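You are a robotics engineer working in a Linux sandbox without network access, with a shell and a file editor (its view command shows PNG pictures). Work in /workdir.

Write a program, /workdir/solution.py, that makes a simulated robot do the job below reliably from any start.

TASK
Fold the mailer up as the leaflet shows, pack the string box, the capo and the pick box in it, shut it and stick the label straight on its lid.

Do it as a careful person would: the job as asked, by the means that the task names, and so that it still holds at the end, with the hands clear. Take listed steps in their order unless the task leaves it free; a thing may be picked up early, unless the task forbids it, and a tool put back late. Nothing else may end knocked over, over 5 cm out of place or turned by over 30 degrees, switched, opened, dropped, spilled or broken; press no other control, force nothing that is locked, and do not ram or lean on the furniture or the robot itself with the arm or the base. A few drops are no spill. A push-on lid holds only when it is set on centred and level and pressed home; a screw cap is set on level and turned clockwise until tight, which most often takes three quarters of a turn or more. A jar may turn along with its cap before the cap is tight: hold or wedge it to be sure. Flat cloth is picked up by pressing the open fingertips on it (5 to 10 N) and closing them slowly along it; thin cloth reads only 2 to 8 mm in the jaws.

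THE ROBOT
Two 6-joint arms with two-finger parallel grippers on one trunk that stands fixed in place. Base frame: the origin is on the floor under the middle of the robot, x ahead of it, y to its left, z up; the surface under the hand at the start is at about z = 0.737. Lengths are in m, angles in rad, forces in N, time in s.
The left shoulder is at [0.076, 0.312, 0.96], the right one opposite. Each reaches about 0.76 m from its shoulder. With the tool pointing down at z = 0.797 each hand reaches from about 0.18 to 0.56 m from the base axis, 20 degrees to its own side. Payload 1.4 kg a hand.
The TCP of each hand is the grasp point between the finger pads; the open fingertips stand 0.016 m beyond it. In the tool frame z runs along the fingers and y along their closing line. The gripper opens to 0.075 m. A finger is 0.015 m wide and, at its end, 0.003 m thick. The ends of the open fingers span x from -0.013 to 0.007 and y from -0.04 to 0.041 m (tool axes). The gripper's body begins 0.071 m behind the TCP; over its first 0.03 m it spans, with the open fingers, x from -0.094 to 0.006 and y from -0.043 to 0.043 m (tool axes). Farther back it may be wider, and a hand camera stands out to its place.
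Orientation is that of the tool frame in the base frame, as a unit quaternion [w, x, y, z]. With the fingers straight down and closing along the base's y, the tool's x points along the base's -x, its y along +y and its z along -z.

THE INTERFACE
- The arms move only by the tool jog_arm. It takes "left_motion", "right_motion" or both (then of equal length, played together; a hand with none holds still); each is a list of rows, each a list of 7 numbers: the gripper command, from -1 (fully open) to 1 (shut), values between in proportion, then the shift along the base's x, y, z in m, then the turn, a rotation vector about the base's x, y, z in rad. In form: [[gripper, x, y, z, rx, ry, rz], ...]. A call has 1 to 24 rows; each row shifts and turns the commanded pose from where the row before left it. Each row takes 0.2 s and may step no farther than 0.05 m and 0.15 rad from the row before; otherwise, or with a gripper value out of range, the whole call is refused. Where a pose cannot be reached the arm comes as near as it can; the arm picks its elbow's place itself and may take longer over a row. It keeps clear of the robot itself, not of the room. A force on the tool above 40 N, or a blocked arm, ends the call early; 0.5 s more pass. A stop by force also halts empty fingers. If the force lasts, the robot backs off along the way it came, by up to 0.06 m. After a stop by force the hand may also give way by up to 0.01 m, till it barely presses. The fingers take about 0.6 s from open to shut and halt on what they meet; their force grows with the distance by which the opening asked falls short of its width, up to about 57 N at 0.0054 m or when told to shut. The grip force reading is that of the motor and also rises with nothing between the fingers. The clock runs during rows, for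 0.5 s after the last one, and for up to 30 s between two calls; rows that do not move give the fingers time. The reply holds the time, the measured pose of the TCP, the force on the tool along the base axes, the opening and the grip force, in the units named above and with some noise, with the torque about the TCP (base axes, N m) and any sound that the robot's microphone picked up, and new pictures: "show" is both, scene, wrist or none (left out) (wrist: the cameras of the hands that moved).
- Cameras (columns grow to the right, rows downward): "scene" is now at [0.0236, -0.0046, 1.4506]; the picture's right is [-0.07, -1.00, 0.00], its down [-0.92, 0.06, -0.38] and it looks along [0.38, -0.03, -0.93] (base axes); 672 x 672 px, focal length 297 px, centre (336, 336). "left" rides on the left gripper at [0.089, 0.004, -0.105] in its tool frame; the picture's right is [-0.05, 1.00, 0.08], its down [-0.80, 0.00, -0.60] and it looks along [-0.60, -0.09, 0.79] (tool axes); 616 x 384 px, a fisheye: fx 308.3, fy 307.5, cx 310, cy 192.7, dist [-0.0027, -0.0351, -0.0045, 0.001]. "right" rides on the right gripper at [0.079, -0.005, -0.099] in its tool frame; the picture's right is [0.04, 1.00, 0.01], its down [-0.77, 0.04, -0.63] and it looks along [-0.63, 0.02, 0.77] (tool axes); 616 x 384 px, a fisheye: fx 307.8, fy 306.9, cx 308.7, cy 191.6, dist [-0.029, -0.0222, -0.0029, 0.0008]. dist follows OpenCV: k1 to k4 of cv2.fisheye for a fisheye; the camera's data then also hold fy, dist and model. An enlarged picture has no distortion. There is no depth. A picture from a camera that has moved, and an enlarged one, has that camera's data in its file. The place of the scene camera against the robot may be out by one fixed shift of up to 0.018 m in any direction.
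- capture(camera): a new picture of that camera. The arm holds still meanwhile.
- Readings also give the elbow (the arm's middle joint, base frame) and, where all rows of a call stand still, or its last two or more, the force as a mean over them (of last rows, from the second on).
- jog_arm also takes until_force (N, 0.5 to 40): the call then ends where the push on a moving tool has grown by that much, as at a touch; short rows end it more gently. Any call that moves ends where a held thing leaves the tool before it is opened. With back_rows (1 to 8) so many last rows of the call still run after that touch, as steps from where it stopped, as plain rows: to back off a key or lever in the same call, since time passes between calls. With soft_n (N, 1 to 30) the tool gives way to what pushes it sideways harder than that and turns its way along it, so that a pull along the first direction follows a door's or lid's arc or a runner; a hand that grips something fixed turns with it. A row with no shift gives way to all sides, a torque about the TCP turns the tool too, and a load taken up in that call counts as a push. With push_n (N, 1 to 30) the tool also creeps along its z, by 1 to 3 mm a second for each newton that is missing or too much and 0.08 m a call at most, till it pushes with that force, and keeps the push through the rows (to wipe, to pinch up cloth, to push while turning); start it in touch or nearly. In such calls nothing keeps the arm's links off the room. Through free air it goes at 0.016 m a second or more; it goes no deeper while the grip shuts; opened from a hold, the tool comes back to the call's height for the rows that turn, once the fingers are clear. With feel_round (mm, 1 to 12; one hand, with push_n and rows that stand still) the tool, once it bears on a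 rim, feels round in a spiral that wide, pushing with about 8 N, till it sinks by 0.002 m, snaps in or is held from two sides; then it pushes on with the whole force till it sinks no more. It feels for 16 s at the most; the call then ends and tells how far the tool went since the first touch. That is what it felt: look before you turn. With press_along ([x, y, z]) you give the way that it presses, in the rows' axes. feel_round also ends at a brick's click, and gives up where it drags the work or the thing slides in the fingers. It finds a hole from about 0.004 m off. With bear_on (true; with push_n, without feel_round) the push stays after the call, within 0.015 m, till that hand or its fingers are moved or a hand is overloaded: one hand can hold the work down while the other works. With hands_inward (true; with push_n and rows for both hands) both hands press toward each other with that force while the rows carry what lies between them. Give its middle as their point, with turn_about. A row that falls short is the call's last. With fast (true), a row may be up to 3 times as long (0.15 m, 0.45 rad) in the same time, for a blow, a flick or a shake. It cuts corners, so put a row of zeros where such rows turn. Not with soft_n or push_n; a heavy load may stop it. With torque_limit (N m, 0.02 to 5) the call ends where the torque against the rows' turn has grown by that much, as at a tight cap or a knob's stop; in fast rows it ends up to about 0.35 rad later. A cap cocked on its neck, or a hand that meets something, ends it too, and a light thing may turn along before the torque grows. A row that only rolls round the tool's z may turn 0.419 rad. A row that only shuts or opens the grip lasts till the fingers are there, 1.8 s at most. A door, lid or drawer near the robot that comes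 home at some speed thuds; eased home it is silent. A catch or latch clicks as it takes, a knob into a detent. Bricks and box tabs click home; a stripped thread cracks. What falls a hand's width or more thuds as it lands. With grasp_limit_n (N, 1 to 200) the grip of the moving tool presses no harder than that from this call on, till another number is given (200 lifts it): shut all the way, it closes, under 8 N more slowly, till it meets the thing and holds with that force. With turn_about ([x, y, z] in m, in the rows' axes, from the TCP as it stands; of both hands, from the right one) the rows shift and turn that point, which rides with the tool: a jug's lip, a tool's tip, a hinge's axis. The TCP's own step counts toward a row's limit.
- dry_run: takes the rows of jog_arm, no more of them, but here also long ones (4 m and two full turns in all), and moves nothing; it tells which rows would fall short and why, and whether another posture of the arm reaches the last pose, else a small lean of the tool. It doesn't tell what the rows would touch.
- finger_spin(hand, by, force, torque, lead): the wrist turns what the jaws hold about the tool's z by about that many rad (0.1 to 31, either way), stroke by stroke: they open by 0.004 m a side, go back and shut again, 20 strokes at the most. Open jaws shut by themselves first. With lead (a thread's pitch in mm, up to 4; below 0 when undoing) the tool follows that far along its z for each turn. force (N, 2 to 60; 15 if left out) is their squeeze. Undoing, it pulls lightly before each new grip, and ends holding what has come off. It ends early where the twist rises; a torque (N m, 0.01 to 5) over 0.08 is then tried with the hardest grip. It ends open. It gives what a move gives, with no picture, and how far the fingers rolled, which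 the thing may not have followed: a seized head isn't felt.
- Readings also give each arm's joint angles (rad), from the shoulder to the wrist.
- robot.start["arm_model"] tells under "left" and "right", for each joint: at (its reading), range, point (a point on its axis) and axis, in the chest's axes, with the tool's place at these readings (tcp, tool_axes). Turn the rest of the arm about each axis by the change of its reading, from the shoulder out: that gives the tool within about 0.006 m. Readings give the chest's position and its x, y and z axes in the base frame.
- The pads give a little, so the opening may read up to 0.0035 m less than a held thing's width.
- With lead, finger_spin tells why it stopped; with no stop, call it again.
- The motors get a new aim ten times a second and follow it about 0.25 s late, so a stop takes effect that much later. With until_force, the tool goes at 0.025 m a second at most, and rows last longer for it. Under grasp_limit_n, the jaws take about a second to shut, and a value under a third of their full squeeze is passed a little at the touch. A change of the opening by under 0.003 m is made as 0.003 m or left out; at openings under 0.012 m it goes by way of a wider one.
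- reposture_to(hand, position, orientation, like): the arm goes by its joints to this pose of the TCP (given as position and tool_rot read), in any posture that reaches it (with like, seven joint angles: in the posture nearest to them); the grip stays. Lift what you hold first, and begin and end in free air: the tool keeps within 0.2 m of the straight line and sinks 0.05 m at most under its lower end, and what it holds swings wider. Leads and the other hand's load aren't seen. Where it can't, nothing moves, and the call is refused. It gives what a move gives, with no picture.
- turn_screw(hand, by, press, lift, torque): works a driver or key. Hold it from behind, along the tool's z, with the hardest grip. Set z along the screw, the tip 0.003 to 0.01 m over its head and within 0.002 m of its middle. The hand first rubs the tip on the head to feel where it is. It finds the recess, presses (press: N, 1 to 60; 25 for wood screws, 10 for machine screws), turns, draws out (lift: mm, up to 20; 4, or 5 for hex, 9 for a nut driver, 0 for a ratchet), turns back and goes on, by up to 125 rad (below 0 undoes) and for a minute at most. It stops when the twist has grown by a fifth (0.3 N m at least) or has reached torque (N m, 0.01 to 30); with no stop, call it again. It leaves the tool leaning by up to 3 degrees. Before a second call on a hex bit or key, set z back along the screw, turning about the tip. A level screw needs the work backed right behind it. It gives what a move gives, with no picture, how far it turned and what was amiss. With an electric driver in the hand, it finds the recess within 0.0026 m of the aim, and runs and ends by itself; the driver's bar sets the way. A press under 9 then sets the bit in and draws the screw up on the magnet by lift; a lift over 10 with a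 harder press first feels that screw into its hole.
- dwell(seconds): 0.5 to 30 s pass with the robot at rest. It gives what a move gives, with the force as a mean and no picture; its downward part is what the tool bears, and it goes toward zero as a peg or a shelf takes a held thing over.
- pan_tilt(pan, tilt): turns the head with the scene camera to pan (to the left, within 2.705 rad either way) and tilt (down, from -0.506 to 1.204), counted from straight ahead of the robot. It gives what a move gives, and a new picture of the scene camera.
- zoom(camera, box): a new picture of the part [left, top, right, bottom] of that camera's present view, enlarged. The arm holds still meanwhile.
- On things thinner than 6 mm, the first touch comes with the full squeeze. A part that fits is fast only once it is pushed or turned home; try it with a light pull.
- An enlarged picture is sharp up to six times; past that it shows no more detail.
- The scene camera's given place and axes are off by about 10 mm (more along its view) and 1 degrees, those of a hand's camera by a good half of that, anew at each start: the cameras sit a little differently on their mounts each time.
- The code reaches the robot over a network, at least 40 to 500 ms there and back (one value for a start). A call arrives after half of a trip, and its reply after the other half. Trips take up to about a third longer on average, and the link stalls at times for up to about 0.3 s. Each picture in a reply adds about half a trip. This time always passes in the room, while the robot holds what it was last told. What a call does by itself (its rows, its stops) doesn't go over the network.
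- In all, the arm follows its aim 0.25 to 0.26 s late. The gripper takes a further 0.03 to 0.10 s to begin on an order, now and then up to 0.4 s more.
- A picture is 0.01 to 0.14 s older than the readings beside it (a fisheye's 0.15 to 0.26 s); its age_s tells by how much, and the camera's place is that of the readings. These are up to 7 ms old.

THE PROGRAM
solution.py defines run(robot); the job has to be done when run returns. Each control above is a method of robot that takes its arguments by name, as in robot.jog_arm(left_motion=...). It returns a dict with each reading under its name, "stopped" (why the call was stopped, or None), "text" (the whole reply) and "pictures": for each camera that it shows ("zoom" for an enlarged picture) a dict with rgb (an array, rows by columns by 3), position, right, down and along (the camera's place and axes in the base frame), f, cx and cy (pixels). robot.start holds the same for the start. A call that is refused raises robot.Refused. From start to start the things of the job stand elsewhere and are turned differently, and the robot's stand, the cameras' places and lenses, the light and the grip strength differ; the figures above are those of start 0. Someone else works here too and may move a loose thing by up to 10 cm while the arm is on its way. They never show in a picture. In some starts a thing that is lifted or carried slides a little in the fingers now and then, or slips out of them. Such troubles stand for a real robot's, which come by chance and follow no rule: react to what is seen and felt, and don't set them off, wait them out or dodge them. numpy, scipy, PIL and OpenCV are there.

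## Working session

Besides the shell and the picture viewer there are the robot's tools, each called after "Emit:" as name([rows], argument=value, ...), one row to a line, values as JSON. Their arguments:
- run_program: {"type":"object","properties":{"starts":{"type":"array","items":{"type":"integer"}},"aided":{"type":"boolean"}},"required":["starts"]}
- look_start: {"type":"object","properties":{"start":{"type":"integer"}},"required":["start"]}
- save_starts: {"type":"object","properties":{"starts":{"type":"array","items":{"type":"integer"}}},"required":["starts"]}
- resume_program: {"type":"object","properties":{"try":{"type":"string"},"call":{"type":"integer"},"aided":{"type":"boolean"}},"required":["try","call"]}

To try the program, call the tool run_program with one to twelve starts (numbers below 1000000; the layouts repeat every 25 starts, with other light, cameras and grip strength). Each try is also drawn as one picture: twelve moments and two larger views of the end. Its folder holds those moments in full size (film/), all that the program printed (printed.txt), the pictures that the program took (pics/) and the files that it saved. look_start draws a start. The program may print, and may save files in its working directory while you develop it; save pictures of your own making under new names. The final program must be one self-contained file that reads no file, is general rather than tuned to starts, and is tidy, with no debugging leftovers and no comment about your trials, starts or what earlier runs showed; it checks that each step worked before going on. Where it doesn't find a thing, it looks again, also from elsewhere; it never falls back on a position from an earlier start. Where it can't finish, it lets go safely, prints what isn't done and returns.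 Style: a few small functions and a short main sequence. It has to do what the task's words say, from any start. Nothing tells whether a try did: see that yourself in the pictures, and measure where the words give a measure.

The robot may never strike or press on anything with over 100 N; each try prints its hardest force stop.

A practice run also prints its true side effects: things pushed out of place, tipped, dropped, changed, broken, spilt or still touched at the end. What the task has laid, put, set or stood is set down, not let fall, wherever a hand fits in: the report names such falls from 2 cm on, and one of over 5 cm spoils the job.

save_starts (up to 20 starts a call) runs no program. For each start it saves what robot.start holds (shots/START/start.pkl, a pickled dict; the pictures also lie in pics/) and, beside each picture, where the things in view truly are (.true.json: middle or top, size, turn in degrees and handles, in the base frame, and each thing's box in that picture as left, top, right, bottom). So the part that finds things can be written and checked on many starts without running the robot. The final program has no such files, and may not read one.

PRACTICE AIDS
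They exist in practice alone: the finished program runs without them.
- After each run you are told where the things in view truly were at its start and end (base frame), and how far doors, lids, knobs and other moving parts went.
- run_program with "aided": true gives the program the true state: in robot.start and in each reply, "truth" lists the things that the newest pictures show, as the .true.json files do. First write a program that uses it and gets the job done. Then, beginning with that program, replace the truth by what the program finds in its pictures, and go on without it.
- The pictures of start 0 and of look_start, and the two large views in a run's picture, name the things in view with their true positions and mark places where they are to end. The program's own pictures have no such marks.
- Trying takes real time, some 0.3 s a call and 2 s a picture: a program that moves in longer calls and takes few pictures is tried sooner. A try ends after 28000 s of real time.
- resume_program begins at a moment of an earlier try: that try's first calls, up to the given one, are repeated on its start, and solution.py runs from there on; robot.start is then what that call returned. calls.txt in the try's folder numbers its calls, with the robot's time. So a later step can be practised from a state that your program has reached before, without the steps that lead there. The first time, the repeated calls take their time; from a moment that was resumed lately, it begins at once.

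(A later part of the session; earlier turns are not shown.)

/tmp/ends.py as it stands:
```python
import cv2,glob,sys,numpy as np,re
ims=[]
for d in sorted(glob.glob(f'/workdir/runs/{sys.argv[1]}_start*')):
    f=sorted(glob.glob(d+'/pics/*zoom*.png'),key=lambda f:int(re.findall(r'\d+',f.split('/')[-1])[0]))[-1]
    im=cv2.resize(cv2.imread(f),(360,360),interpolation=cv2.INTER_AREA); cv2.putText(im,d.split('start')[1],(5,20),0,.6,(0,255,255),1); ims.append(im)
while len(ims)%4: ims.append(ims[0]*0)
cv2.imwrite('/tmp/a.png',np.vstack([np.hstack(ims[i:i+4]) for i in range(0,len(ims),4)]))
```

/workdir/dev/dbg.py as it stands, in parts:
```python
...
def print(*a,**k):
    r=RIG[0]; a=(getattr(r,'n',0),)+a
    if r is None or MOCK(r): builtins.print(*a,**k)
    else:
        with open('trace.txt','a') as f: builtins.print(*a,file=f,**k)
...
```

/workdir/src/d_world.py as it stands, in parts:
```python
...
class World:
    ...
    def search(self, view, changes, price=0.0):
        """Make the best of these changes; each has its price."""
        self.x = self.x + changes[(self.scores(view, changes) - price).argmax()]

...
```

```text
truly, at the start (base frame, m): mailer middle [0.474, 0.046, 0.737], turned -94.0 degrees; string box middle [0.505, 0.445, 0.75], turned -99.0 degrees; mailer inside top [0.478, 0.046, 0.738], turned -94.0 degrees; capo middle [0.584, 0.437, 0.751], turned -96.0 degrees; pick box middle [0.653, 0.41, 0.75], turned 91.0 degrees; label middle [0.565, -0.272, 0.81], turned -91.0 degrees; clock reset key middle [0.298, 0.823, 0.781], slid to -0.0 (shut 0.0, open 0.003); black player clock key middle [0.352, 0.806, 0.783], slid to -0.0 (shut 0.0, open 0.003); white player clock key middle [0.243, 0.839, 0.783], slid to -0.0 (shut 0.0, open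 0.003); chess clock middle [0.298, 0.823, 0.749], turned 163.0 degrees; mailer right inner wall middle [0.461, -0.141, 0.737], turned to 0.0 degrees (shut 90.0, open 0.0); label feeder middle [0.603, -0.273, 0.773], turned -91.0 degrees; mailer right wall top middle [0.463, -0.11, 0.737], turned to 0.0 degrees (shut 90.0, open 0.0); mailer right front ear middle [0.378, -0.07, 0.737], turned to -0.0 degrees (shut 90.0, open 0.0); mailer right outer wall middle [0.465, -0.08, 0.737], turned to 0.0 degrees (shut 90.0, open 0.0); spares tray middle [0.584, 0.437, 0.741], turned -96.0 degrees
truly, at the end (base frame, m): mailer middle [0.414, -0.002, 0.737], turned -76.0 degrees; string box middle [0.434, -0.043, 0.748], turned -168.0 degrees; capo middle [0.424, 0.003, 0.749], turned -166.0 degrees; pick box middle [0.388, 0.051, 0.748], turned 14.0 degrees; label middle [0.425, -0.016, 0.791], turned -76.0 degrees; empty can middle [0.176, -0.604, 0.957], turned 179.0 degrees; empty can middle [0.091, -0.602, 0.957], turned 179.0 degrees; mailer right front ear middle [0.404, -0.102, 0.763], turned to 89.5 degrees (shut 90.0, open 0.0); mailer right wall top middle [0.437, -0.094, 0.792], turned to 84.4 degrees (shut 90.0, open 0.0); mailer right outer wall middle [0.438, -0.097, 0.764], turned to 89.5 degrees (shut 90.0, open 0.0); mailer right inner wall middle [0.436, -0.09, 0.765], turned to 94.8 degrees (shut 90.0, open 0.0); mailer right lid wing middle [0.435, -0.086, 0.769], turned to 88.9 degrees (shut 90.0, open 0.0); clock reset key middle [0.298, 0.823, 0.781], slid to -0.0 (shut 0.0, open 0.003); label feeder middle [0.603, -0.273, 0.773], turned -91.0 degrees; black player clock key middle [0.352, 0.806, 0.783], slid to -0.0 (shut 0.0, open 0.003); white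 player clock key middle [0.243, 0.839, 0.783], slid to -0.0 (shut 0.0, open 0.003)
truly, parts that move: clock reset key slides from 0 (shut) to 3 (open) mm: -0 at the start, -0 to -0 on the way, -0 at the end; black player clock key slides from 0 (shut) to 3 (open) mm: -0 at the start, -0 to -0 on the way, -0 at the end; white player clock key slides from 0 (shut) to 3 (open) mm: -0 at the start, -0 to -0 on the way, -0 at the end; mailer right inner wall turns from 90 (shut) to 0 (open) degrees: 0 at the start, -0.3 to 106.8 on the way, 94.8 at the end; mailer right wall top turns from 90 (shut) to 0 (open) degrees: 0 at the start, -0.3 to 151.8 on the way, 84.4 at the end; mailer right front ear turns from 90 (shut) to 0 (open) degrees: -0 at the start, -67.7 to 163.9 on the way, 89.5 at the end; mailer right outer wall turns from 90 (shut) to 0 (open) degrees: 0 at the start, 0 to 90.5 on the way, 89.5 at the end; mailer left front ear turns from 90 (shut) to 0 (open) degrees: -0 at the start, -67.7 to 168.3 on the way, 89.7 at the end

start 185: the program ran to its end; ended at 1814 s after 827 calls; force stops 1, the hardest at 40 N; side effects: none; picture: runs/139_start185/film.png
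truly, at the start (base frame, m): mailer middle [0.411, -0.073, 0.749], turned -59.0 degrees; string box middle [0.472, 0.297, 0.762], turned -101.0 degrees; mailer inside top [0.414, -0.071, 0.75], turned -59.0 degrees; capo middle [0.55, 0.286, 0.763], turned -98.0 degrees; pick box middle [0.623, 0.269, 0.763], turned 81.0 degrees; label middle [0.434, -0.404, 0.822], turned -96.0 degrees; mailer front wall middle [0.335, -0.119, 0.749], turned to 0.0 degrees (shut 90.0, open 0.0); mailer left front ear middle [0.273, -0.014, 0.749], turned to -0.0 degrees (shut 90.0, open 0.0); mailer right front ear middle [0.399, -0.223, 0.749], turned to -0.0 degrees (shut 90.0, open 0.0); mailer left outer wall middle [0.346, 0.034, 0.749], turned to 0.0 degrees (shut 90.0, open 0.0); black player clock key middle [0.281, 0.679, 0.795], slid to -0.0 (shut 0.0, open 0.003); clock reset key middle [0.227, 0.694, 0.792], slid to -0.0 (shut 0.0, open 0.003); mailer left wall top middle [0.33, 0.061, 0.749], turned to 0.0 degrees (shut 90.0, open 0.0); mailer right outer wall middle [0.476, -0.181, 0.749], turned to 0.0 degrees (shut 90.0, open 0.0); mailer back wall middle [0.487, -0.027, 0.749], turned to -0.0 degrees (shut 90.0, open 0.0); mailer left inner wall middle [0.314, 0.087, 0.749], turned to 0.0 degrees (shut 90.0, open 0.0)
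truly, at the end (base frame, m): mailer middle [0.423, 0.007, 0.749], turned -74.0 degrees; pick box middle [0.409, 0.063, 0.761], turned 16.0 degrees; label middle [0.431, -0.011, 0.803], turned -74.0 degrees; empty can middle [0.028, -0.668, 0.967], turned 172.0 degrees; black player clock key middle [0.281, 0.679, 0.795], slid to -0.0 (shut 0.0, open 0.003); chess clock middle [0.227, 0.694, 0.761], turned 165.0 degrees; empty can middle [-0.056, -0.656, 0.967], turned 172.0 degrees; label feeder middle [0.472, -0.408, 0.785], turned -96.0 degrees
truly, parts that move: mailer front wall turns from 90 (shut) to 0 (open) degrees: 0 at the start, 0 to 158.5 on the way, 89.2 at the end; mailer left front ear turns from 90 (shut) to 0 (open) degrees: -0 at the start, -70.4 to 159.3 on the way, 89.5 at the end; mailer right front ear turns from 90 (shut) to 0 (open) degrees: -0 at the start, -70.4 to 170.9 on the way, 89.5 at the end; mailer left outer wall turns from 90 (shut) to 0 (open) degrees: 0 at the start, -2.3 to 90.5 on the way, 89.5 at the end; black player clock key slides from 0 (shut) to 3 (open) mm: -0 at the start, -0 to -0 on the way, -0 at the end; clock reset key slides from 0 (shut) to 3 (open) mm: -0 at the start, -0 to -0 on the way, -0 at the end; mailer left wall top turns from 90 (shut) to 0 (open) degrees: 0 at the start, 0 to 154.6 on the way, 91.5 at the end; mailer right outer wall turns from 90 (shut) to 0 (open) degrees: 0 at the start, -0.7 to 90.6 on the way, 89.5 at the end
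sticking the label on: the lid has come up

start 186: the program ran to its end; ended at 1612 s after 775 calls; force stops 0; side effects: none; picture: runs/139_start186/film.png
truly, at the start (base frame, m): mailer middle [0.376, -0.082, 0.739], turned -84.0 degrees; string box middle [0.448, 0.267, 0.752], turned -105.0 degrees; mailer inside top [0.38, -0.082, 0.74], turned -84.0 degrees; capo middle [0.529, 0.25, 0.753], turned -102.0 degrees; pick box middle [0.616, 0.244, 0.752], turned 71.0 degrees; label middle [0.391, -0.411, 0.812], turned -102.0 degrees; mailer front wall middle [0.288, -0.091, 0.739], turned to 0.0 degrees (shut 90.0, open 0.0); mailer right front ear middle [0.301, -0.212, 0.739], turned to -0.0 degrees (shut 90.0, open 0.0); mailer right outer wall middle [0.389, -0.207, 0.739], turned to 0.0 degrees (shut 90.0, open 0.0); mailer left front ear middle [0.276, 0.031, 0.739], turned to -0.0 degrees (shut 90.0, open 0.0); mailer right wall top middle [0.392, -0.238, 0.739], turned to 0.0 degrees (shut 90.0, open 0.0); mailer back wall middle [0.465, -0.073, 0.739], turned to -0.0 degrees (shut 90.0, open 0.0); mailer left outer wall middle [0.363, 0.043, 0.739], turned to 0.0 degrees (shut 90.0, open 0.0); mailer right inner wall middle [0.395, -0.268, 0.739], turned to 0.0 degrees (shut 90.0, open 0.0); mailer right back ear middle [0.476, -0.195, 0.739], turned to 0.0 degrees (shut 90.0, open 0.0); black player clock key middle [0.286, 0.661, 0.779], slid to -0.0 (shut 0.0, open 0.003)
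truly, at the end (base frame, m): mailer middle [0.431, -0.142, 0.739], turned -82.0 degrees; mailer inside top [0.435, -0.142, 0.74], turned -82.0 degrees; pick box middle [0.435, -0.086, 0.75], turned 8.0 degrees; label middle [0.438, -0.16, 0.793], turned -82.0 degrees; black player clock key middle [0.286, 0.661, 0.779], slid to -0.0 (shut 0.0, open 0.003); clock reset key middle [0.259, 0.704, 0.776], slid to -0.0 (shut 0.0, open 0.003); label feeder middle [0.428, -0.419, 0.775], turned -102.0 degrees; chess clock middle [0.259, 0.704, 0.748], turned 121.0 degrees; empty can middle [-0.06, -0.672, 0.959], turned 168.0 degrees; mailer right front ear middle [0.41, -0.242, 0.765], turned to 89.6 degrees (shut 90.0, open 0.0); mailer right wall top middle [0.445, -0.237, 0.794], turned to 83.5 degrees (shut 90.0, open 0.0); empty can middle [-0.143, -0.654, 0.959], turned 168.0 degrees; mailer right outer wall middle [0.445, -0.24, 0.766], turned to 89.5 degrees (shut 90.0, open 0.0); mailer right lid wing middle [0.443, -0.229, 0.771], turned to 88.9 degrees (shut 90.0, open 0.0); mailer right inner wall middle [0.444, -0.233, 0.767], turned to 95.7 degrees (shut 90.0, open 0.0); mailer front wall middle [0.37, -0.151, 0.766], turned to 89.1 degrees (shut 90.0, open 0.0)
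truly, parts that move: mailer front wall turns from 90 (shut) to 0 (open) degrees: 0 at the start, 0 to 146.9 on the way, 89.1 at the end; mailer right front ear turns from 90 (shut) to 0 (open) degrees: -0 at the start, -28.2 to 171.4 on the way, 89.6 at the end; mailer right outer wall turns from 90 (shut) to 0 (open) degrees: 0 at the start, 0 to 90.5 on the way, 89.5 at the end; mailer left front ear turns from 90 (shut) to 0 (open) degrees: -0 at the start, -29.4 to 153.9 on the way, 89.5 at the end; mailer right wall top turns from 90 (shut) to 0 (open) degrees: 0 at the start, -0.3 to 156.3 on the way, 83.5 at the end; mailer back wall turns from 90 (shut) to 0 (open) degrees: -0 at the start, -0 to 148.9 on the way, 91.3 at the end; mailer left outer wall turns from 90 (shut) to 0 (open) degrees: 0 at the start, -3.1 to 93.1 on the way, 89.5 at the end; mailer right inner wall turns from 90 (shut) to 0 (open) degrees: 0 at the start, -1.8 to 109.4 on the way, 95.7 at the end
folding the left side wall: the inner wall does not go in over the ears
```

```bash
cd /workdir && python3 /tmp/ends.py 139; ls runs/139_start182/pics; cat runs/139_start182/calls.txt; grep -n "flat mailer is not" -B45 -A12 solution.py
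```

```text
000_left.json
000_left.png
000_right.json
000_right.png
000_scene.json
000_scene.png
002_scene.json
002_scene.png
004_zoom.json
004_zoom.png
005_scene.json
005_scene.png
007_zoom.json
007_zoom.png
008_scene.json
008_scene.png
010_zoom.json
010_zoom.png
1 3.4 s jog_arm
2 4.7 s pan_tilt
3 8.3 s jog_arm
4 8.5 s zoom
5 9.9 s pan_tilt
6 12.0 s jog_arm
7 12.2 s zoom
8 13.6 s pan_tilt
9 17.2 s jog_arm
10 17.4 s zoom
11 20.1 s jog_arm
1155-    rig.obstacles["label"] = label
1156-    rig.obstacles["feeder"] = Block(label.middle + label.axes @ [0.038, 0, -0.037], label.axes, A([0.06, 0.061, 0.037]))
1157-    free = max(0.24, (label.middle - TRUNK_TOP[0]) @ label.axes[:, 1])
1158-    rig.obstacles["room"] = Block(label.middle - label.axes @ [0, free + 0.5, 0], label.axes, A([1, 0.5, 0.23]))
1159-
1160-
1161-def survey(rig):
1162-    """Find what stands on the table, and its front edge."""
1163-    things, middle = rig.obstacles, rig.at(0, 0)
1164-    note_label(rig, locate(rig, "label", middle + [0.09, -0.31, 0]))
1165-    near = middle + [0.05, 0.33, 0]
1166-    for name in ITEMS:
1167-        things[name] = locate(rig, name, near)
1168-        near = things[name].middle * LEVEL + middle * UP
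1169-    view, row = rig.close_view(near, 0.25), things["pick box"].middle - things["string box"].middle
1170-    trays = [tray for tray in find_rectangles(view, brownness(view.rgb), (0.28, 0.17), near + UP * 0.005, 0.25) if tray.distance(near) < 0.02]
1171-    tray = trays[0] if trays else Block(near, frame(UP, x=row), A([0.15, 0.095, 0]))
1172-    things["tray"] = tray._replace(half=tray.half + UP * 0.005)
1173-    view, ahead = rig.close_view(middle + [0.1, 0, 0], 0.5), things["label"].axes[:, 0]
1174-    yaws = np.arcsin(ahead[1]) + rad(np.arange(-6, 7, 1.5))
1175-    rig.table = find_border(view, -brownness(view.rgb), 0.8, middle - [0.17, 0, 0], (0.11, 0.01), yaws)
1176-    things["leaflet"] = find_border(view, whiteness(view.rgb), 0.36, rig.table.middle, (0.04, 0.08), yaws)
1177-
1178-
1179-def note_colours(rig):
1180-    """Note how the card looks to the head's camera, and how the room does without the blank."""
1181-    head = rig.head = rig.view("scene")
1182-    blank = cv2.resize(rig.world.sketch(head)[..., 0], head.rgb.shape[1::-1])
1183-    head.card = np.median(tinge(head.rgb)[blank == 255], axis=0)
1184-    head.room = tinge(cv2.inpaint(head.rgb, cv2.dilate(blank, disc(5)), 5, cv2.INPAINT_TELEA))
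1185-
1186-
1187-def find_blank(rig):
1188-    """Lay the cut pattern on the blank in the head's pictures."""
1189-    world, cut = rig.world, ~EDGE_CREASE & ~EDGE_SLIT & (EDGE_PANEL > 0)
1190-    outline = EDGE_POINT[cut], np.cross(EDGE_WAY[cut], UP)
1191-    rig.park(0.3)
1192-    for swing in (0.9, 0.9, 0.3):
1193-        view = rig.turn_head(0, 1.15)
1194-        _, middle, yaw = search_outline(view, brownness(view.rgb), outline, A([0.47, 0, TABLE]), (0.28, 0.45), rad(np.arange(-270, 90, 3)))
1195-        world.reset(world.BOX, [*middle, 0, 0, yaw], [0.03, 0.03, 0.012, 0, 0, 0.06])
1196-        rig.obstacles.setdefault("room", Block(A([0, min(middle[1], 0) - 0.97, TABLE]), np.eye(3), A([1, 0.5, 0.3])))
1197-        rig.park(swing)
1198-        if world.see(rig.close_view(rig.at(0, 60), 0.29), WIDE):
1199-            return
1200:    raise Trouble("the flat mailer is not to be seen")
1201-
1202-
1203-def calibrate(rig, hand):
1204-    """Show the blank to a hand's camera from many sides, to learn where that hand truly is."""
1205-    world, arm, poses = rig.world, rig.arms[hand], []
1206-    for (u, v), (tilt, R) in product(((-50, 0), (50, 0), (0, 60), (0, 130)), LEANS):
1207-        sight = R @ [-0.089, 0, 0.121]
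1208-        if tilt < 50 and sight[2] < -0.09:
1209-            poses.append(Pose(rig.at(u, v) + sight * 0.09 / sight[2], R, OPEN))
1210-    cost, balls = rig.rate(hand, [(0, [pose]) for pose in poses], world.card())
1211-    poses = [pose for pose, c, room in zip(poses, cost, rig.room(balls) - RADII) if c < 0.5 and room.min() > 0.05]
1212-    joints = A([arm.inverse(pose.p, pose.R) for pose in poses]) * [1.5, 1, 1, 1, 1.5, 0.7]
```

View /tmp/a.png

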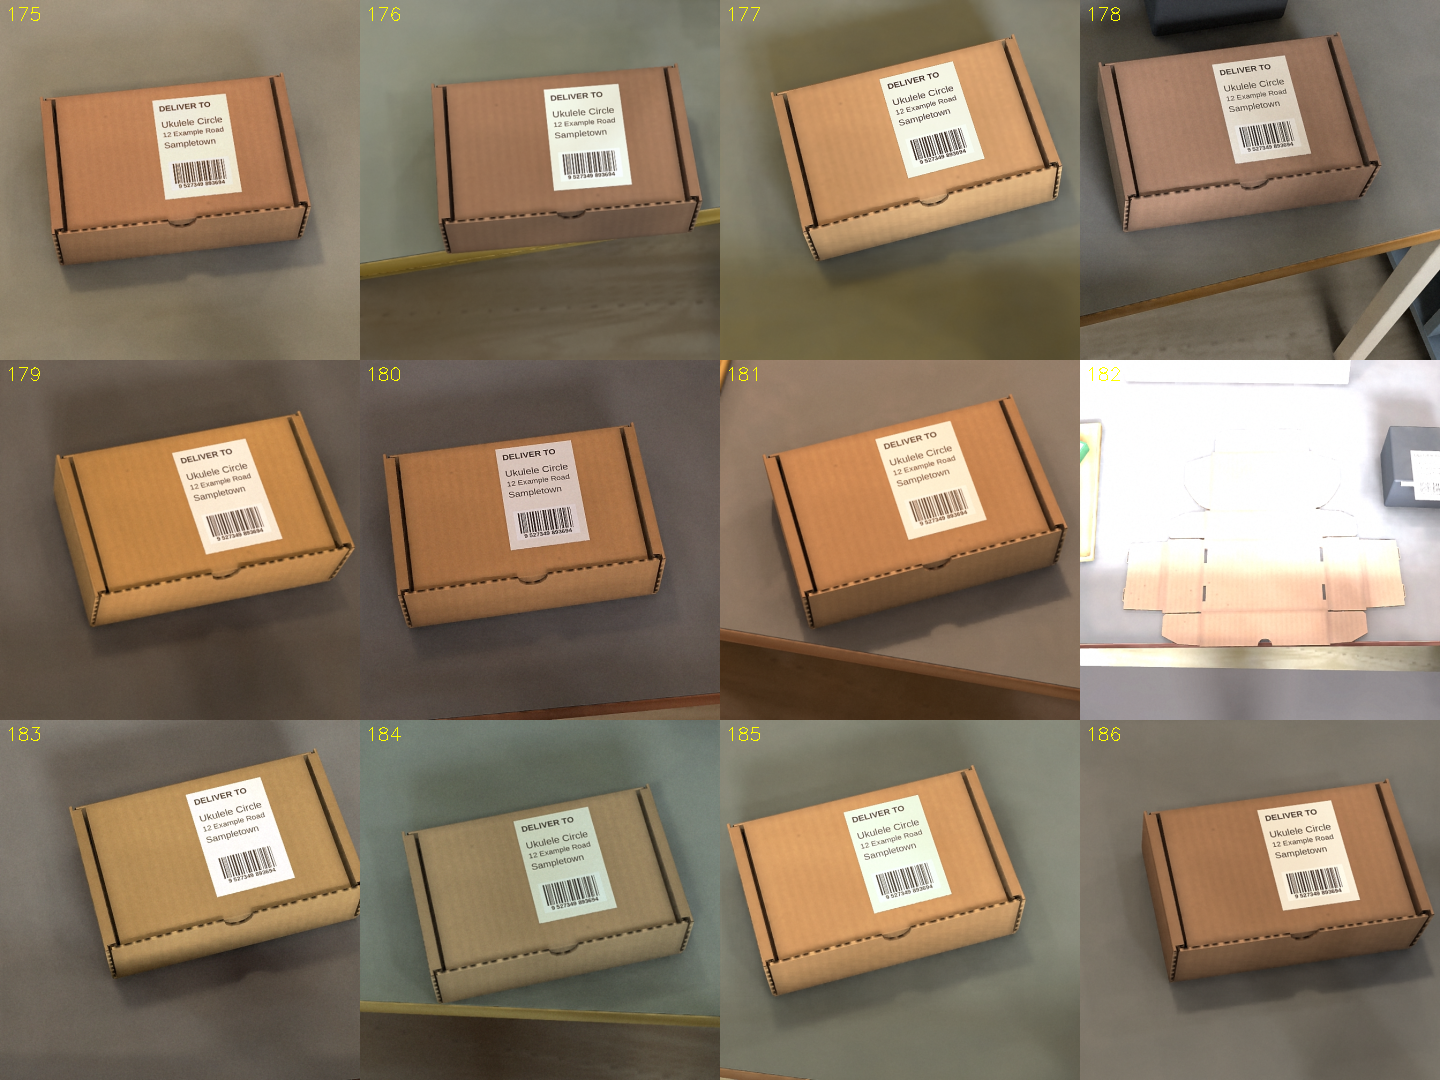

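```bash
cd /workdir && python3 - <<'E'
import cv2,numpy as np,glob
d='runs/139_start182/pics/'
ims=[cv2.resize(cv2.imread(d+n+'.png'),(600,600) if 'left' not in n and 'right' not in n else (600,374)) for n in ('000_scene','002_scene','004_zoom','000_left','000_right')]
ims[3]=np.pad(ims[3],((0,226),(0,0),(0,0)));ims[4]=np.pad(ims[4],((0,226),(0,0),(0,0)))
ims.append(cv2.resize(cv2.imread(d+'008_scene.png'),(600,600)))
cv2.imwrite('/tmp/b.png',np.vstack([np.hstack(ims[:3]),np.hstack(ims[3:])]))
# how often is the head picture washed out?
import re,json
seen={}
for p in glob.glob('runs/*_start*/pics/000_scene.png')+glob.glob('shots/*/pics/000_scene.png'):
    m=re.search(r'start(\d+)|shots/(\d+)',p); s=int(m.group(1) or m.group(2))
    if s in seen: continue
    im=cv2.imread(p)
    if im is None: continue
    c=im[180:380,220:450]
    seen[s]=((c.min(2)>=250).mean(),(c.max(2)>=250).mean(),np.median(c))
print(len(seen))
for s,v in sorted(seen.items(),key=lambda x:-x[1][1])[:12]: print(s,np.round(v,3))
E
ls runs/139_start175/film
```

```text
141
182 [  0.343   0.569 243.   ]
161 [3.60e-02 1.72e-01 1.43e+02]
35 [1.36e-01 1.61e-01 1.46e+02]
104 [3.80e-02 1.60e-01 1.38e+02]
17 [9.60e-02 1.37e-01 1.45e+02]
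71 [2.00e-03 1.25e-01 1.43e+02]
167 [1.00e-03 1.23e-01 1.28e+02]
165 [0.00e+00 1.21e-01 1.36e+02]
158 [5.60e-02 1.20e-01 1.38e+02]
61 [0.00e+00 1.10e-01 1.34e+02]
29 [0.00e+00 8.90e-02 1.18e+02]
25 [0.00e+00 8.80e-02 1.19e+02]
00_0s.png
01_41s.png
02_86s.png
03_132s.png
04_197s.png
05_323s.png
06_455s.png
07_761s.png
08_892s.png
09_1045s.png
10_1291s.png
11_1454s.png
```

View /tmp/b.png

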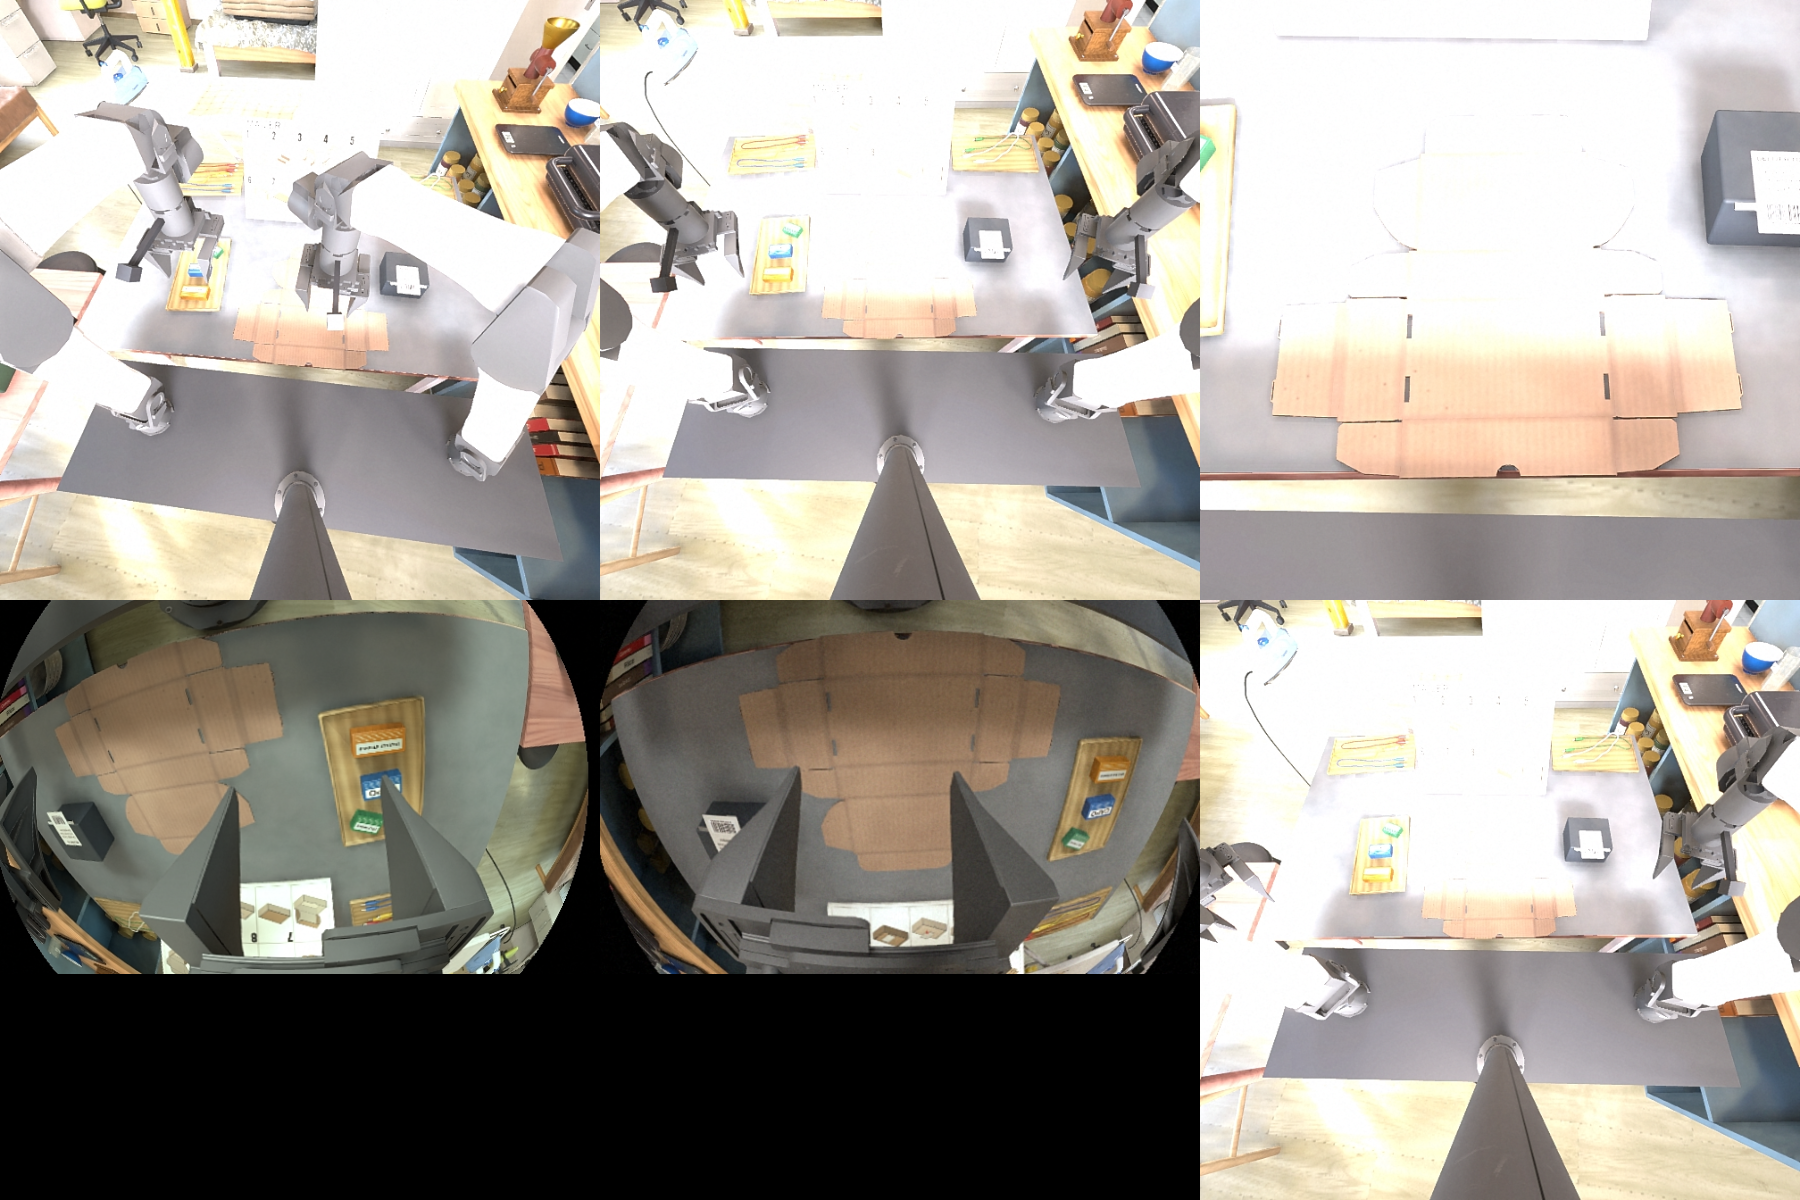

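```bash
cd /workdir && python3 - <<'E'
import cv2,numpy as np,glob
tiles=[]
for s in range(175,187):
    if s==182: continue
    fs=sorted(glob.glob(f'runs/139_start{s}/film/*.png'))
    im=cv2.imread(fs[-1]); h,w=im.shape[:2]
    im=cv2.resize(im[int(h*.12):int(h*.62),int(w*.12):int(w*.88)],(540,356))
    cv2.putText(im,str(s),(4,20),0,0.7,(0,255,255),2); tiles.append(im)
tiles.append(np.zeros_like(tiles[0]))
cv2.imwrite('/tmp/b.png',np.vstack([np.hstack(tiles[i:i+3]) for i in range(0,12,3)]))
E
grep -n "turn_head" solution.py; grep -n "def locate" -A26 solution.py; grep -n "def turn_head" -A22 solution.py; grep -n "def pack(" -A28 solution.py; grep -n "def get_bearings" -A14 solution.py
```

```text
1000:    def turn_head(self, pan, tilt):
1193:        view = rig.turn_head(0, 1.15)
1129:def locate(rig, name, near):
1130-    """Find a thing with the head's camera: first near a place, then all over the table, with the arms here and there."""
1131-    spots = sorted(([0.52, y, 0] for y in (0.65, 0.35, 0.05, -0.25, -0.55)), key=lambda spot: abs(spot[1] - near[1]))
1132-    for swing, count, roughly in ((0.9, 2, False), (-0.4, 5, False), (0.9, 5, True), (0.3, 5, True)):
1133-        rig.park(swing)
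1134-        for centre in A([near * LEVEL] + spots[:count]) + rig.at(0, 0) * UP:
1135-            view = rig.close_view(centre, 0.25)
1136-            found = find_label(view, centre, 0.27) if name == "label" else find_item(name, view, centre, 0.27, roughly)
1137-            if found:
1138-                return found
1139-    rig.park()
1140-    halfway = rig.at(0, 0) + (near - rig.at(0, 0)) * LEVEL / 2
1141-    found = name in ITEMS and find_by_colour(rig, name, rig.close_view(halfway, 0.28), halfway, 0.3)
1142-    if not found:
1143-        raise Trouble(f"the {name} is not to be seen")
1144-    return found
1145-
1146-
1147-def find_border(view, image, length, near, within, yaws):
1148-    """The space beyond the line across the table, near a point, at which an image steps up."""
1149-    line = np.outer(np.linspace(-0.5, 0.5, 41), [0, length, 0])
1150-    _, middle, yaw = search_outline(view, image, (line, 0 * line + [-1, 0, 0]), near, within, yaws)
1151-    return Block(middle + rot(UP * yaw) @ [0.5, 0, 0], rot(UP * yaw), A([0.5, length, 0.3]))
1152-
1153-
1154-def note_label(rig, label):
1155-    rig.obstacles["label"] = label
1000:    def turn_head(self, pan, tilt):
1001-        self.head = View(self.call("pan_tilt", pan=pan, tilt=tilt)["pictures"]["scene"], "scene", self.now, self.arms)
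1002-        return self.head
1003-
1004-    # Places and ways in the mailer's frame (mm, degrees).
1005-
1006-    def at(self, u, v, w=0):
1007-        R, t = self.world.box()
1008-        return t + R @ A([u, v, w]) / 1000
1009-
1010-    def way(self, u, v, w=0):
1011-        return self.world.box()[0] @ unit([u, v, w])
1012-
1013-    def local(self, p):
1014-        R, t = self.world.box()
1015-        return (p - t) @ R * 1000
1016-
1017-
1018-# ---------------------------------------------------------------- finding things
1019-
1020-TABLE = 0.74        # the table's height, to within 0.015 m
1021-LABEL_HEIGHT = 0.0744
1022-# The things to pack: size, weights of log red, green and blue whose least sum marks the colour, and a sum that brown may reach.
2094:def pack(rig):
2095-    loose = {name: rig.obstacles[name] for name in SLOT}        # None for a thing that has just been set down
2096-
2097-    def step(_):
2098-        on_edge = [name for name, thing in loose.items() if thing.half[2] > thing.half[1]]
2099-        if on_edge:
2100-            lay_flat(rig, on_edge[0], loose)
2101-        else:
2102-            put_one_in(rig, loose)
2103-
2104-    def all_are_in(_):
2105-        look(rig)
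2106-        view = rig.close_view(rig.at(0, 0), 0.15)
2107-        for name, thing in list(loose.items()):
2108-            if not thing and shows_in_slot(rig, name, view):
2109-                del loose[name]
2110-            else:
2111-                loose[name] = locate(rig, name, thing.middle if thing else rig.at(0, 0))
2112-            rig.obstacles.pop(name, None)
2113-        rig.obstacles.update({name: thing for name, thing in loose.items() if not is_over_mailer(rig, thing.middle)})
2114-        return not loose
2115-    all_are_in(0)
2116-    persist(rig, "packing", step, all_are_in, 12)
2117-    rig.world.packed = True
2118-
2119-
2120-# ---------------------------------------------------------------- the lid
2121-
2122-LID = ["lid", "tuck", "wingL", "wingR"]
1225:def get_bearings(rig):
1226-    """Find everything and learn the errors of the arms and cameras, over again if the blank does not stay where it was."""
1227-    for _ in range(3):
1228-        rig.world = World(rig.arms)
1229-        find_blank(rig)
1230-        survey(rig)
1231-        if all(calibrate(rig, hand) for hand in HANDS):
1232-            rig.park()
1233-            if rig.world.see(rig.close_view(rig.at(0, 60), 0.29)):
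1234-                rig.world.reset(slice(None), rig.world.x, 0)
1235-                rig.world.fix(lid=0, tuck=0, wingL=0, wingR=0)
1236-                note_colours(rig)
1237-                return survey(rig)
1238-    raise Trouble("the cameras do not agree on where the blank lies")
1239-
```

View /tmp/b.png

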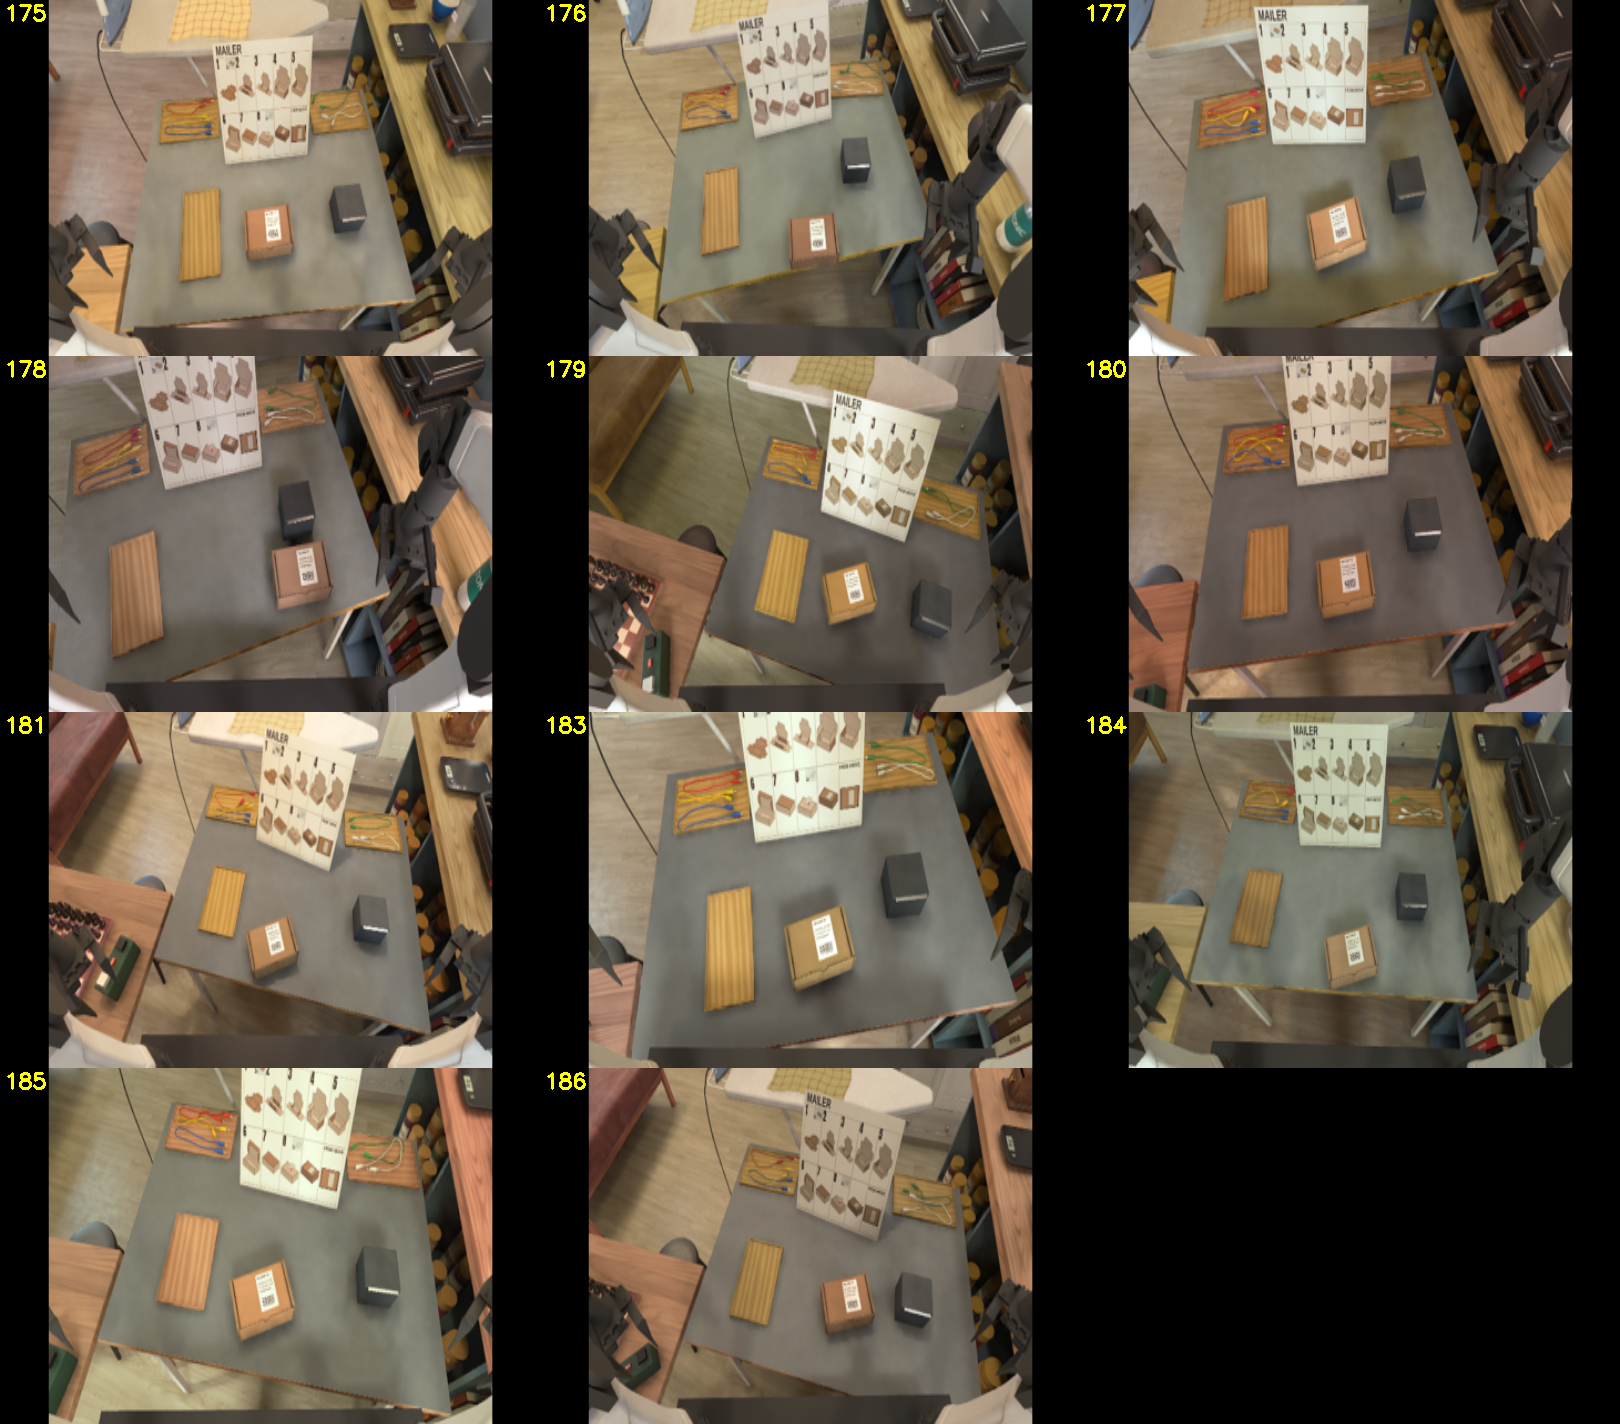

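```bash
cd /workdir && python3 - <<'E'
import cv2,numpy as np,glob
tiles=[]
for s in range(175,187):
    if s==182: continue
    fs=sorted(glob.glob(f'runs/139_start{s}/pics/*_zoom.png'))
    best=(-1,None,None)
    for f in fs[len(fs)//2:]:
        im=cv2.resize(cv2.imread(f),(400,400)); c=im[100:300,70:330].astype(int)
        g=((c[...,1]>c[...,2]*1.4+5)&(c[...,1]>c[...,0]*1.2)).sum(); b=((c[...,0]>c[...,2]*1.5+5)&(c[...,0]>c[...,1]*1.05)).sum()
        if min(g,b)>best[0]: best=(min(g,b),im,f)
    im=best[1]; cv2.putText(im,f"{s} {best[2].split('/')[-1][:3]}",(4,20),0,0.7,(0,255,255),2); tiles.append(im)
tiles.append(np.zeros_like(tiles[0]))
cv2.imwrite('/tmp/b.png',np.vstack([np.hstack(tiles[i:i+4]) for i in range(0,12,4)]))
E
cmp solution.py old/final_139.py && echo same; grep -n -E "open\(|imread|imwrite|np\.load|np\.save|pickle|print\(" solution.py; for s in $(seq 175 186); do echo "$s: $(cut -c1-90 runs/139_start$s/printed.txt | tr '\n' '|')"; done
```

```text
same
1564:            print(f"{what}: {trouble}")
2409:        print(f"Stopped: {trouble}. Not done: {', '.join(what for what, _ in to_do)}.")
175: packing: it is not seen where it was|
176: packing: a finger comes down on something|
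177: folding the left side wall: an arm was held up on its way|
178: 
179: packing: the fingers are empty|
180: 
181: packing: a finger comes down on something|
182: Stopped: the flat mailer is not to be seen. Not done: finding the things, turning the blan|
183: folding the left side wall: the inner wall does not go in over the ears|folding the right side wall: the fingers close on nothing|
184: 
185: sticking the label on: the lid has come up|
186: folding the left side wall: the inner wall does not go in over the ears|
```

View /tmp/b.png

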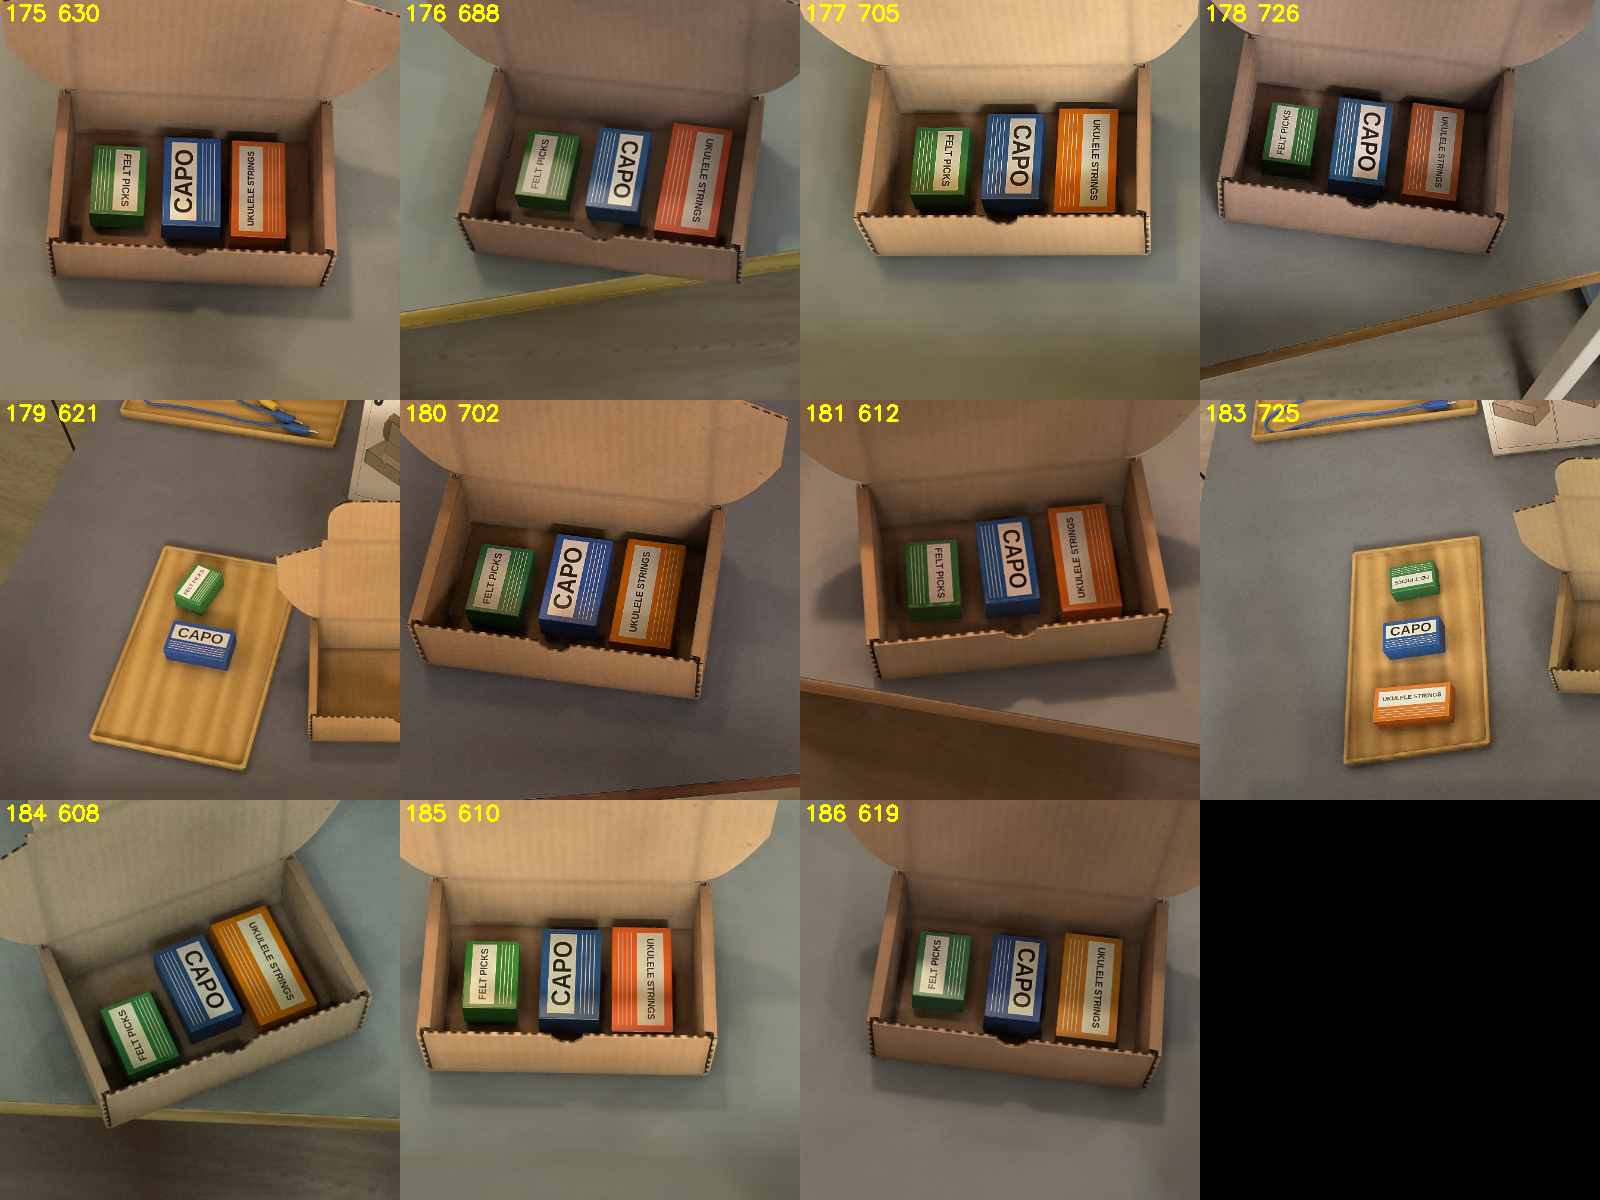

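```bash
cd /workdir && python3 - <<'E'
import cv2,numpy as np,glob
fs=[f for f in sorted(glob.glob('runs/139_start183/pics/*_zoom.png')) if int(f.split('/')[-1][:3])>755][:8]
t=[cv2.putText(cv2.resize(cv2.imread(f),(300,300)),f.split('/')[-1][:3],(4,20),0,0.7,(0,255,255),2) for f in fs]
cv2.imwrite('/tmp/b.png',np.vstack([np.hstack(t[:4]),np.hstack(t[4:8])]))
E
```

```text
(no output)
```

View /tmp/b.png

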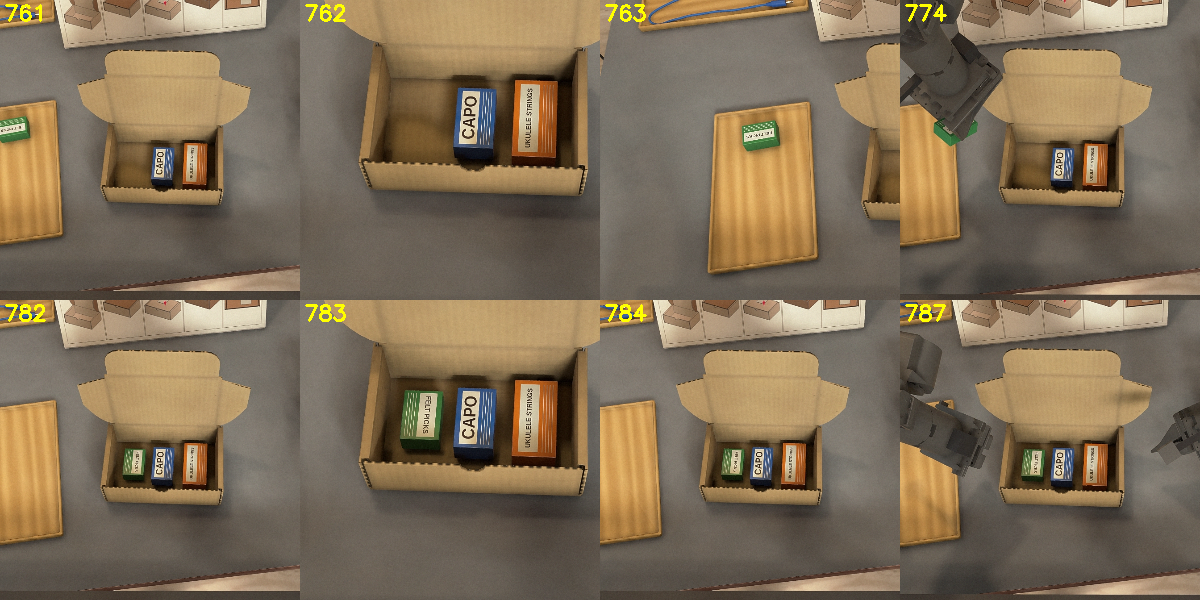

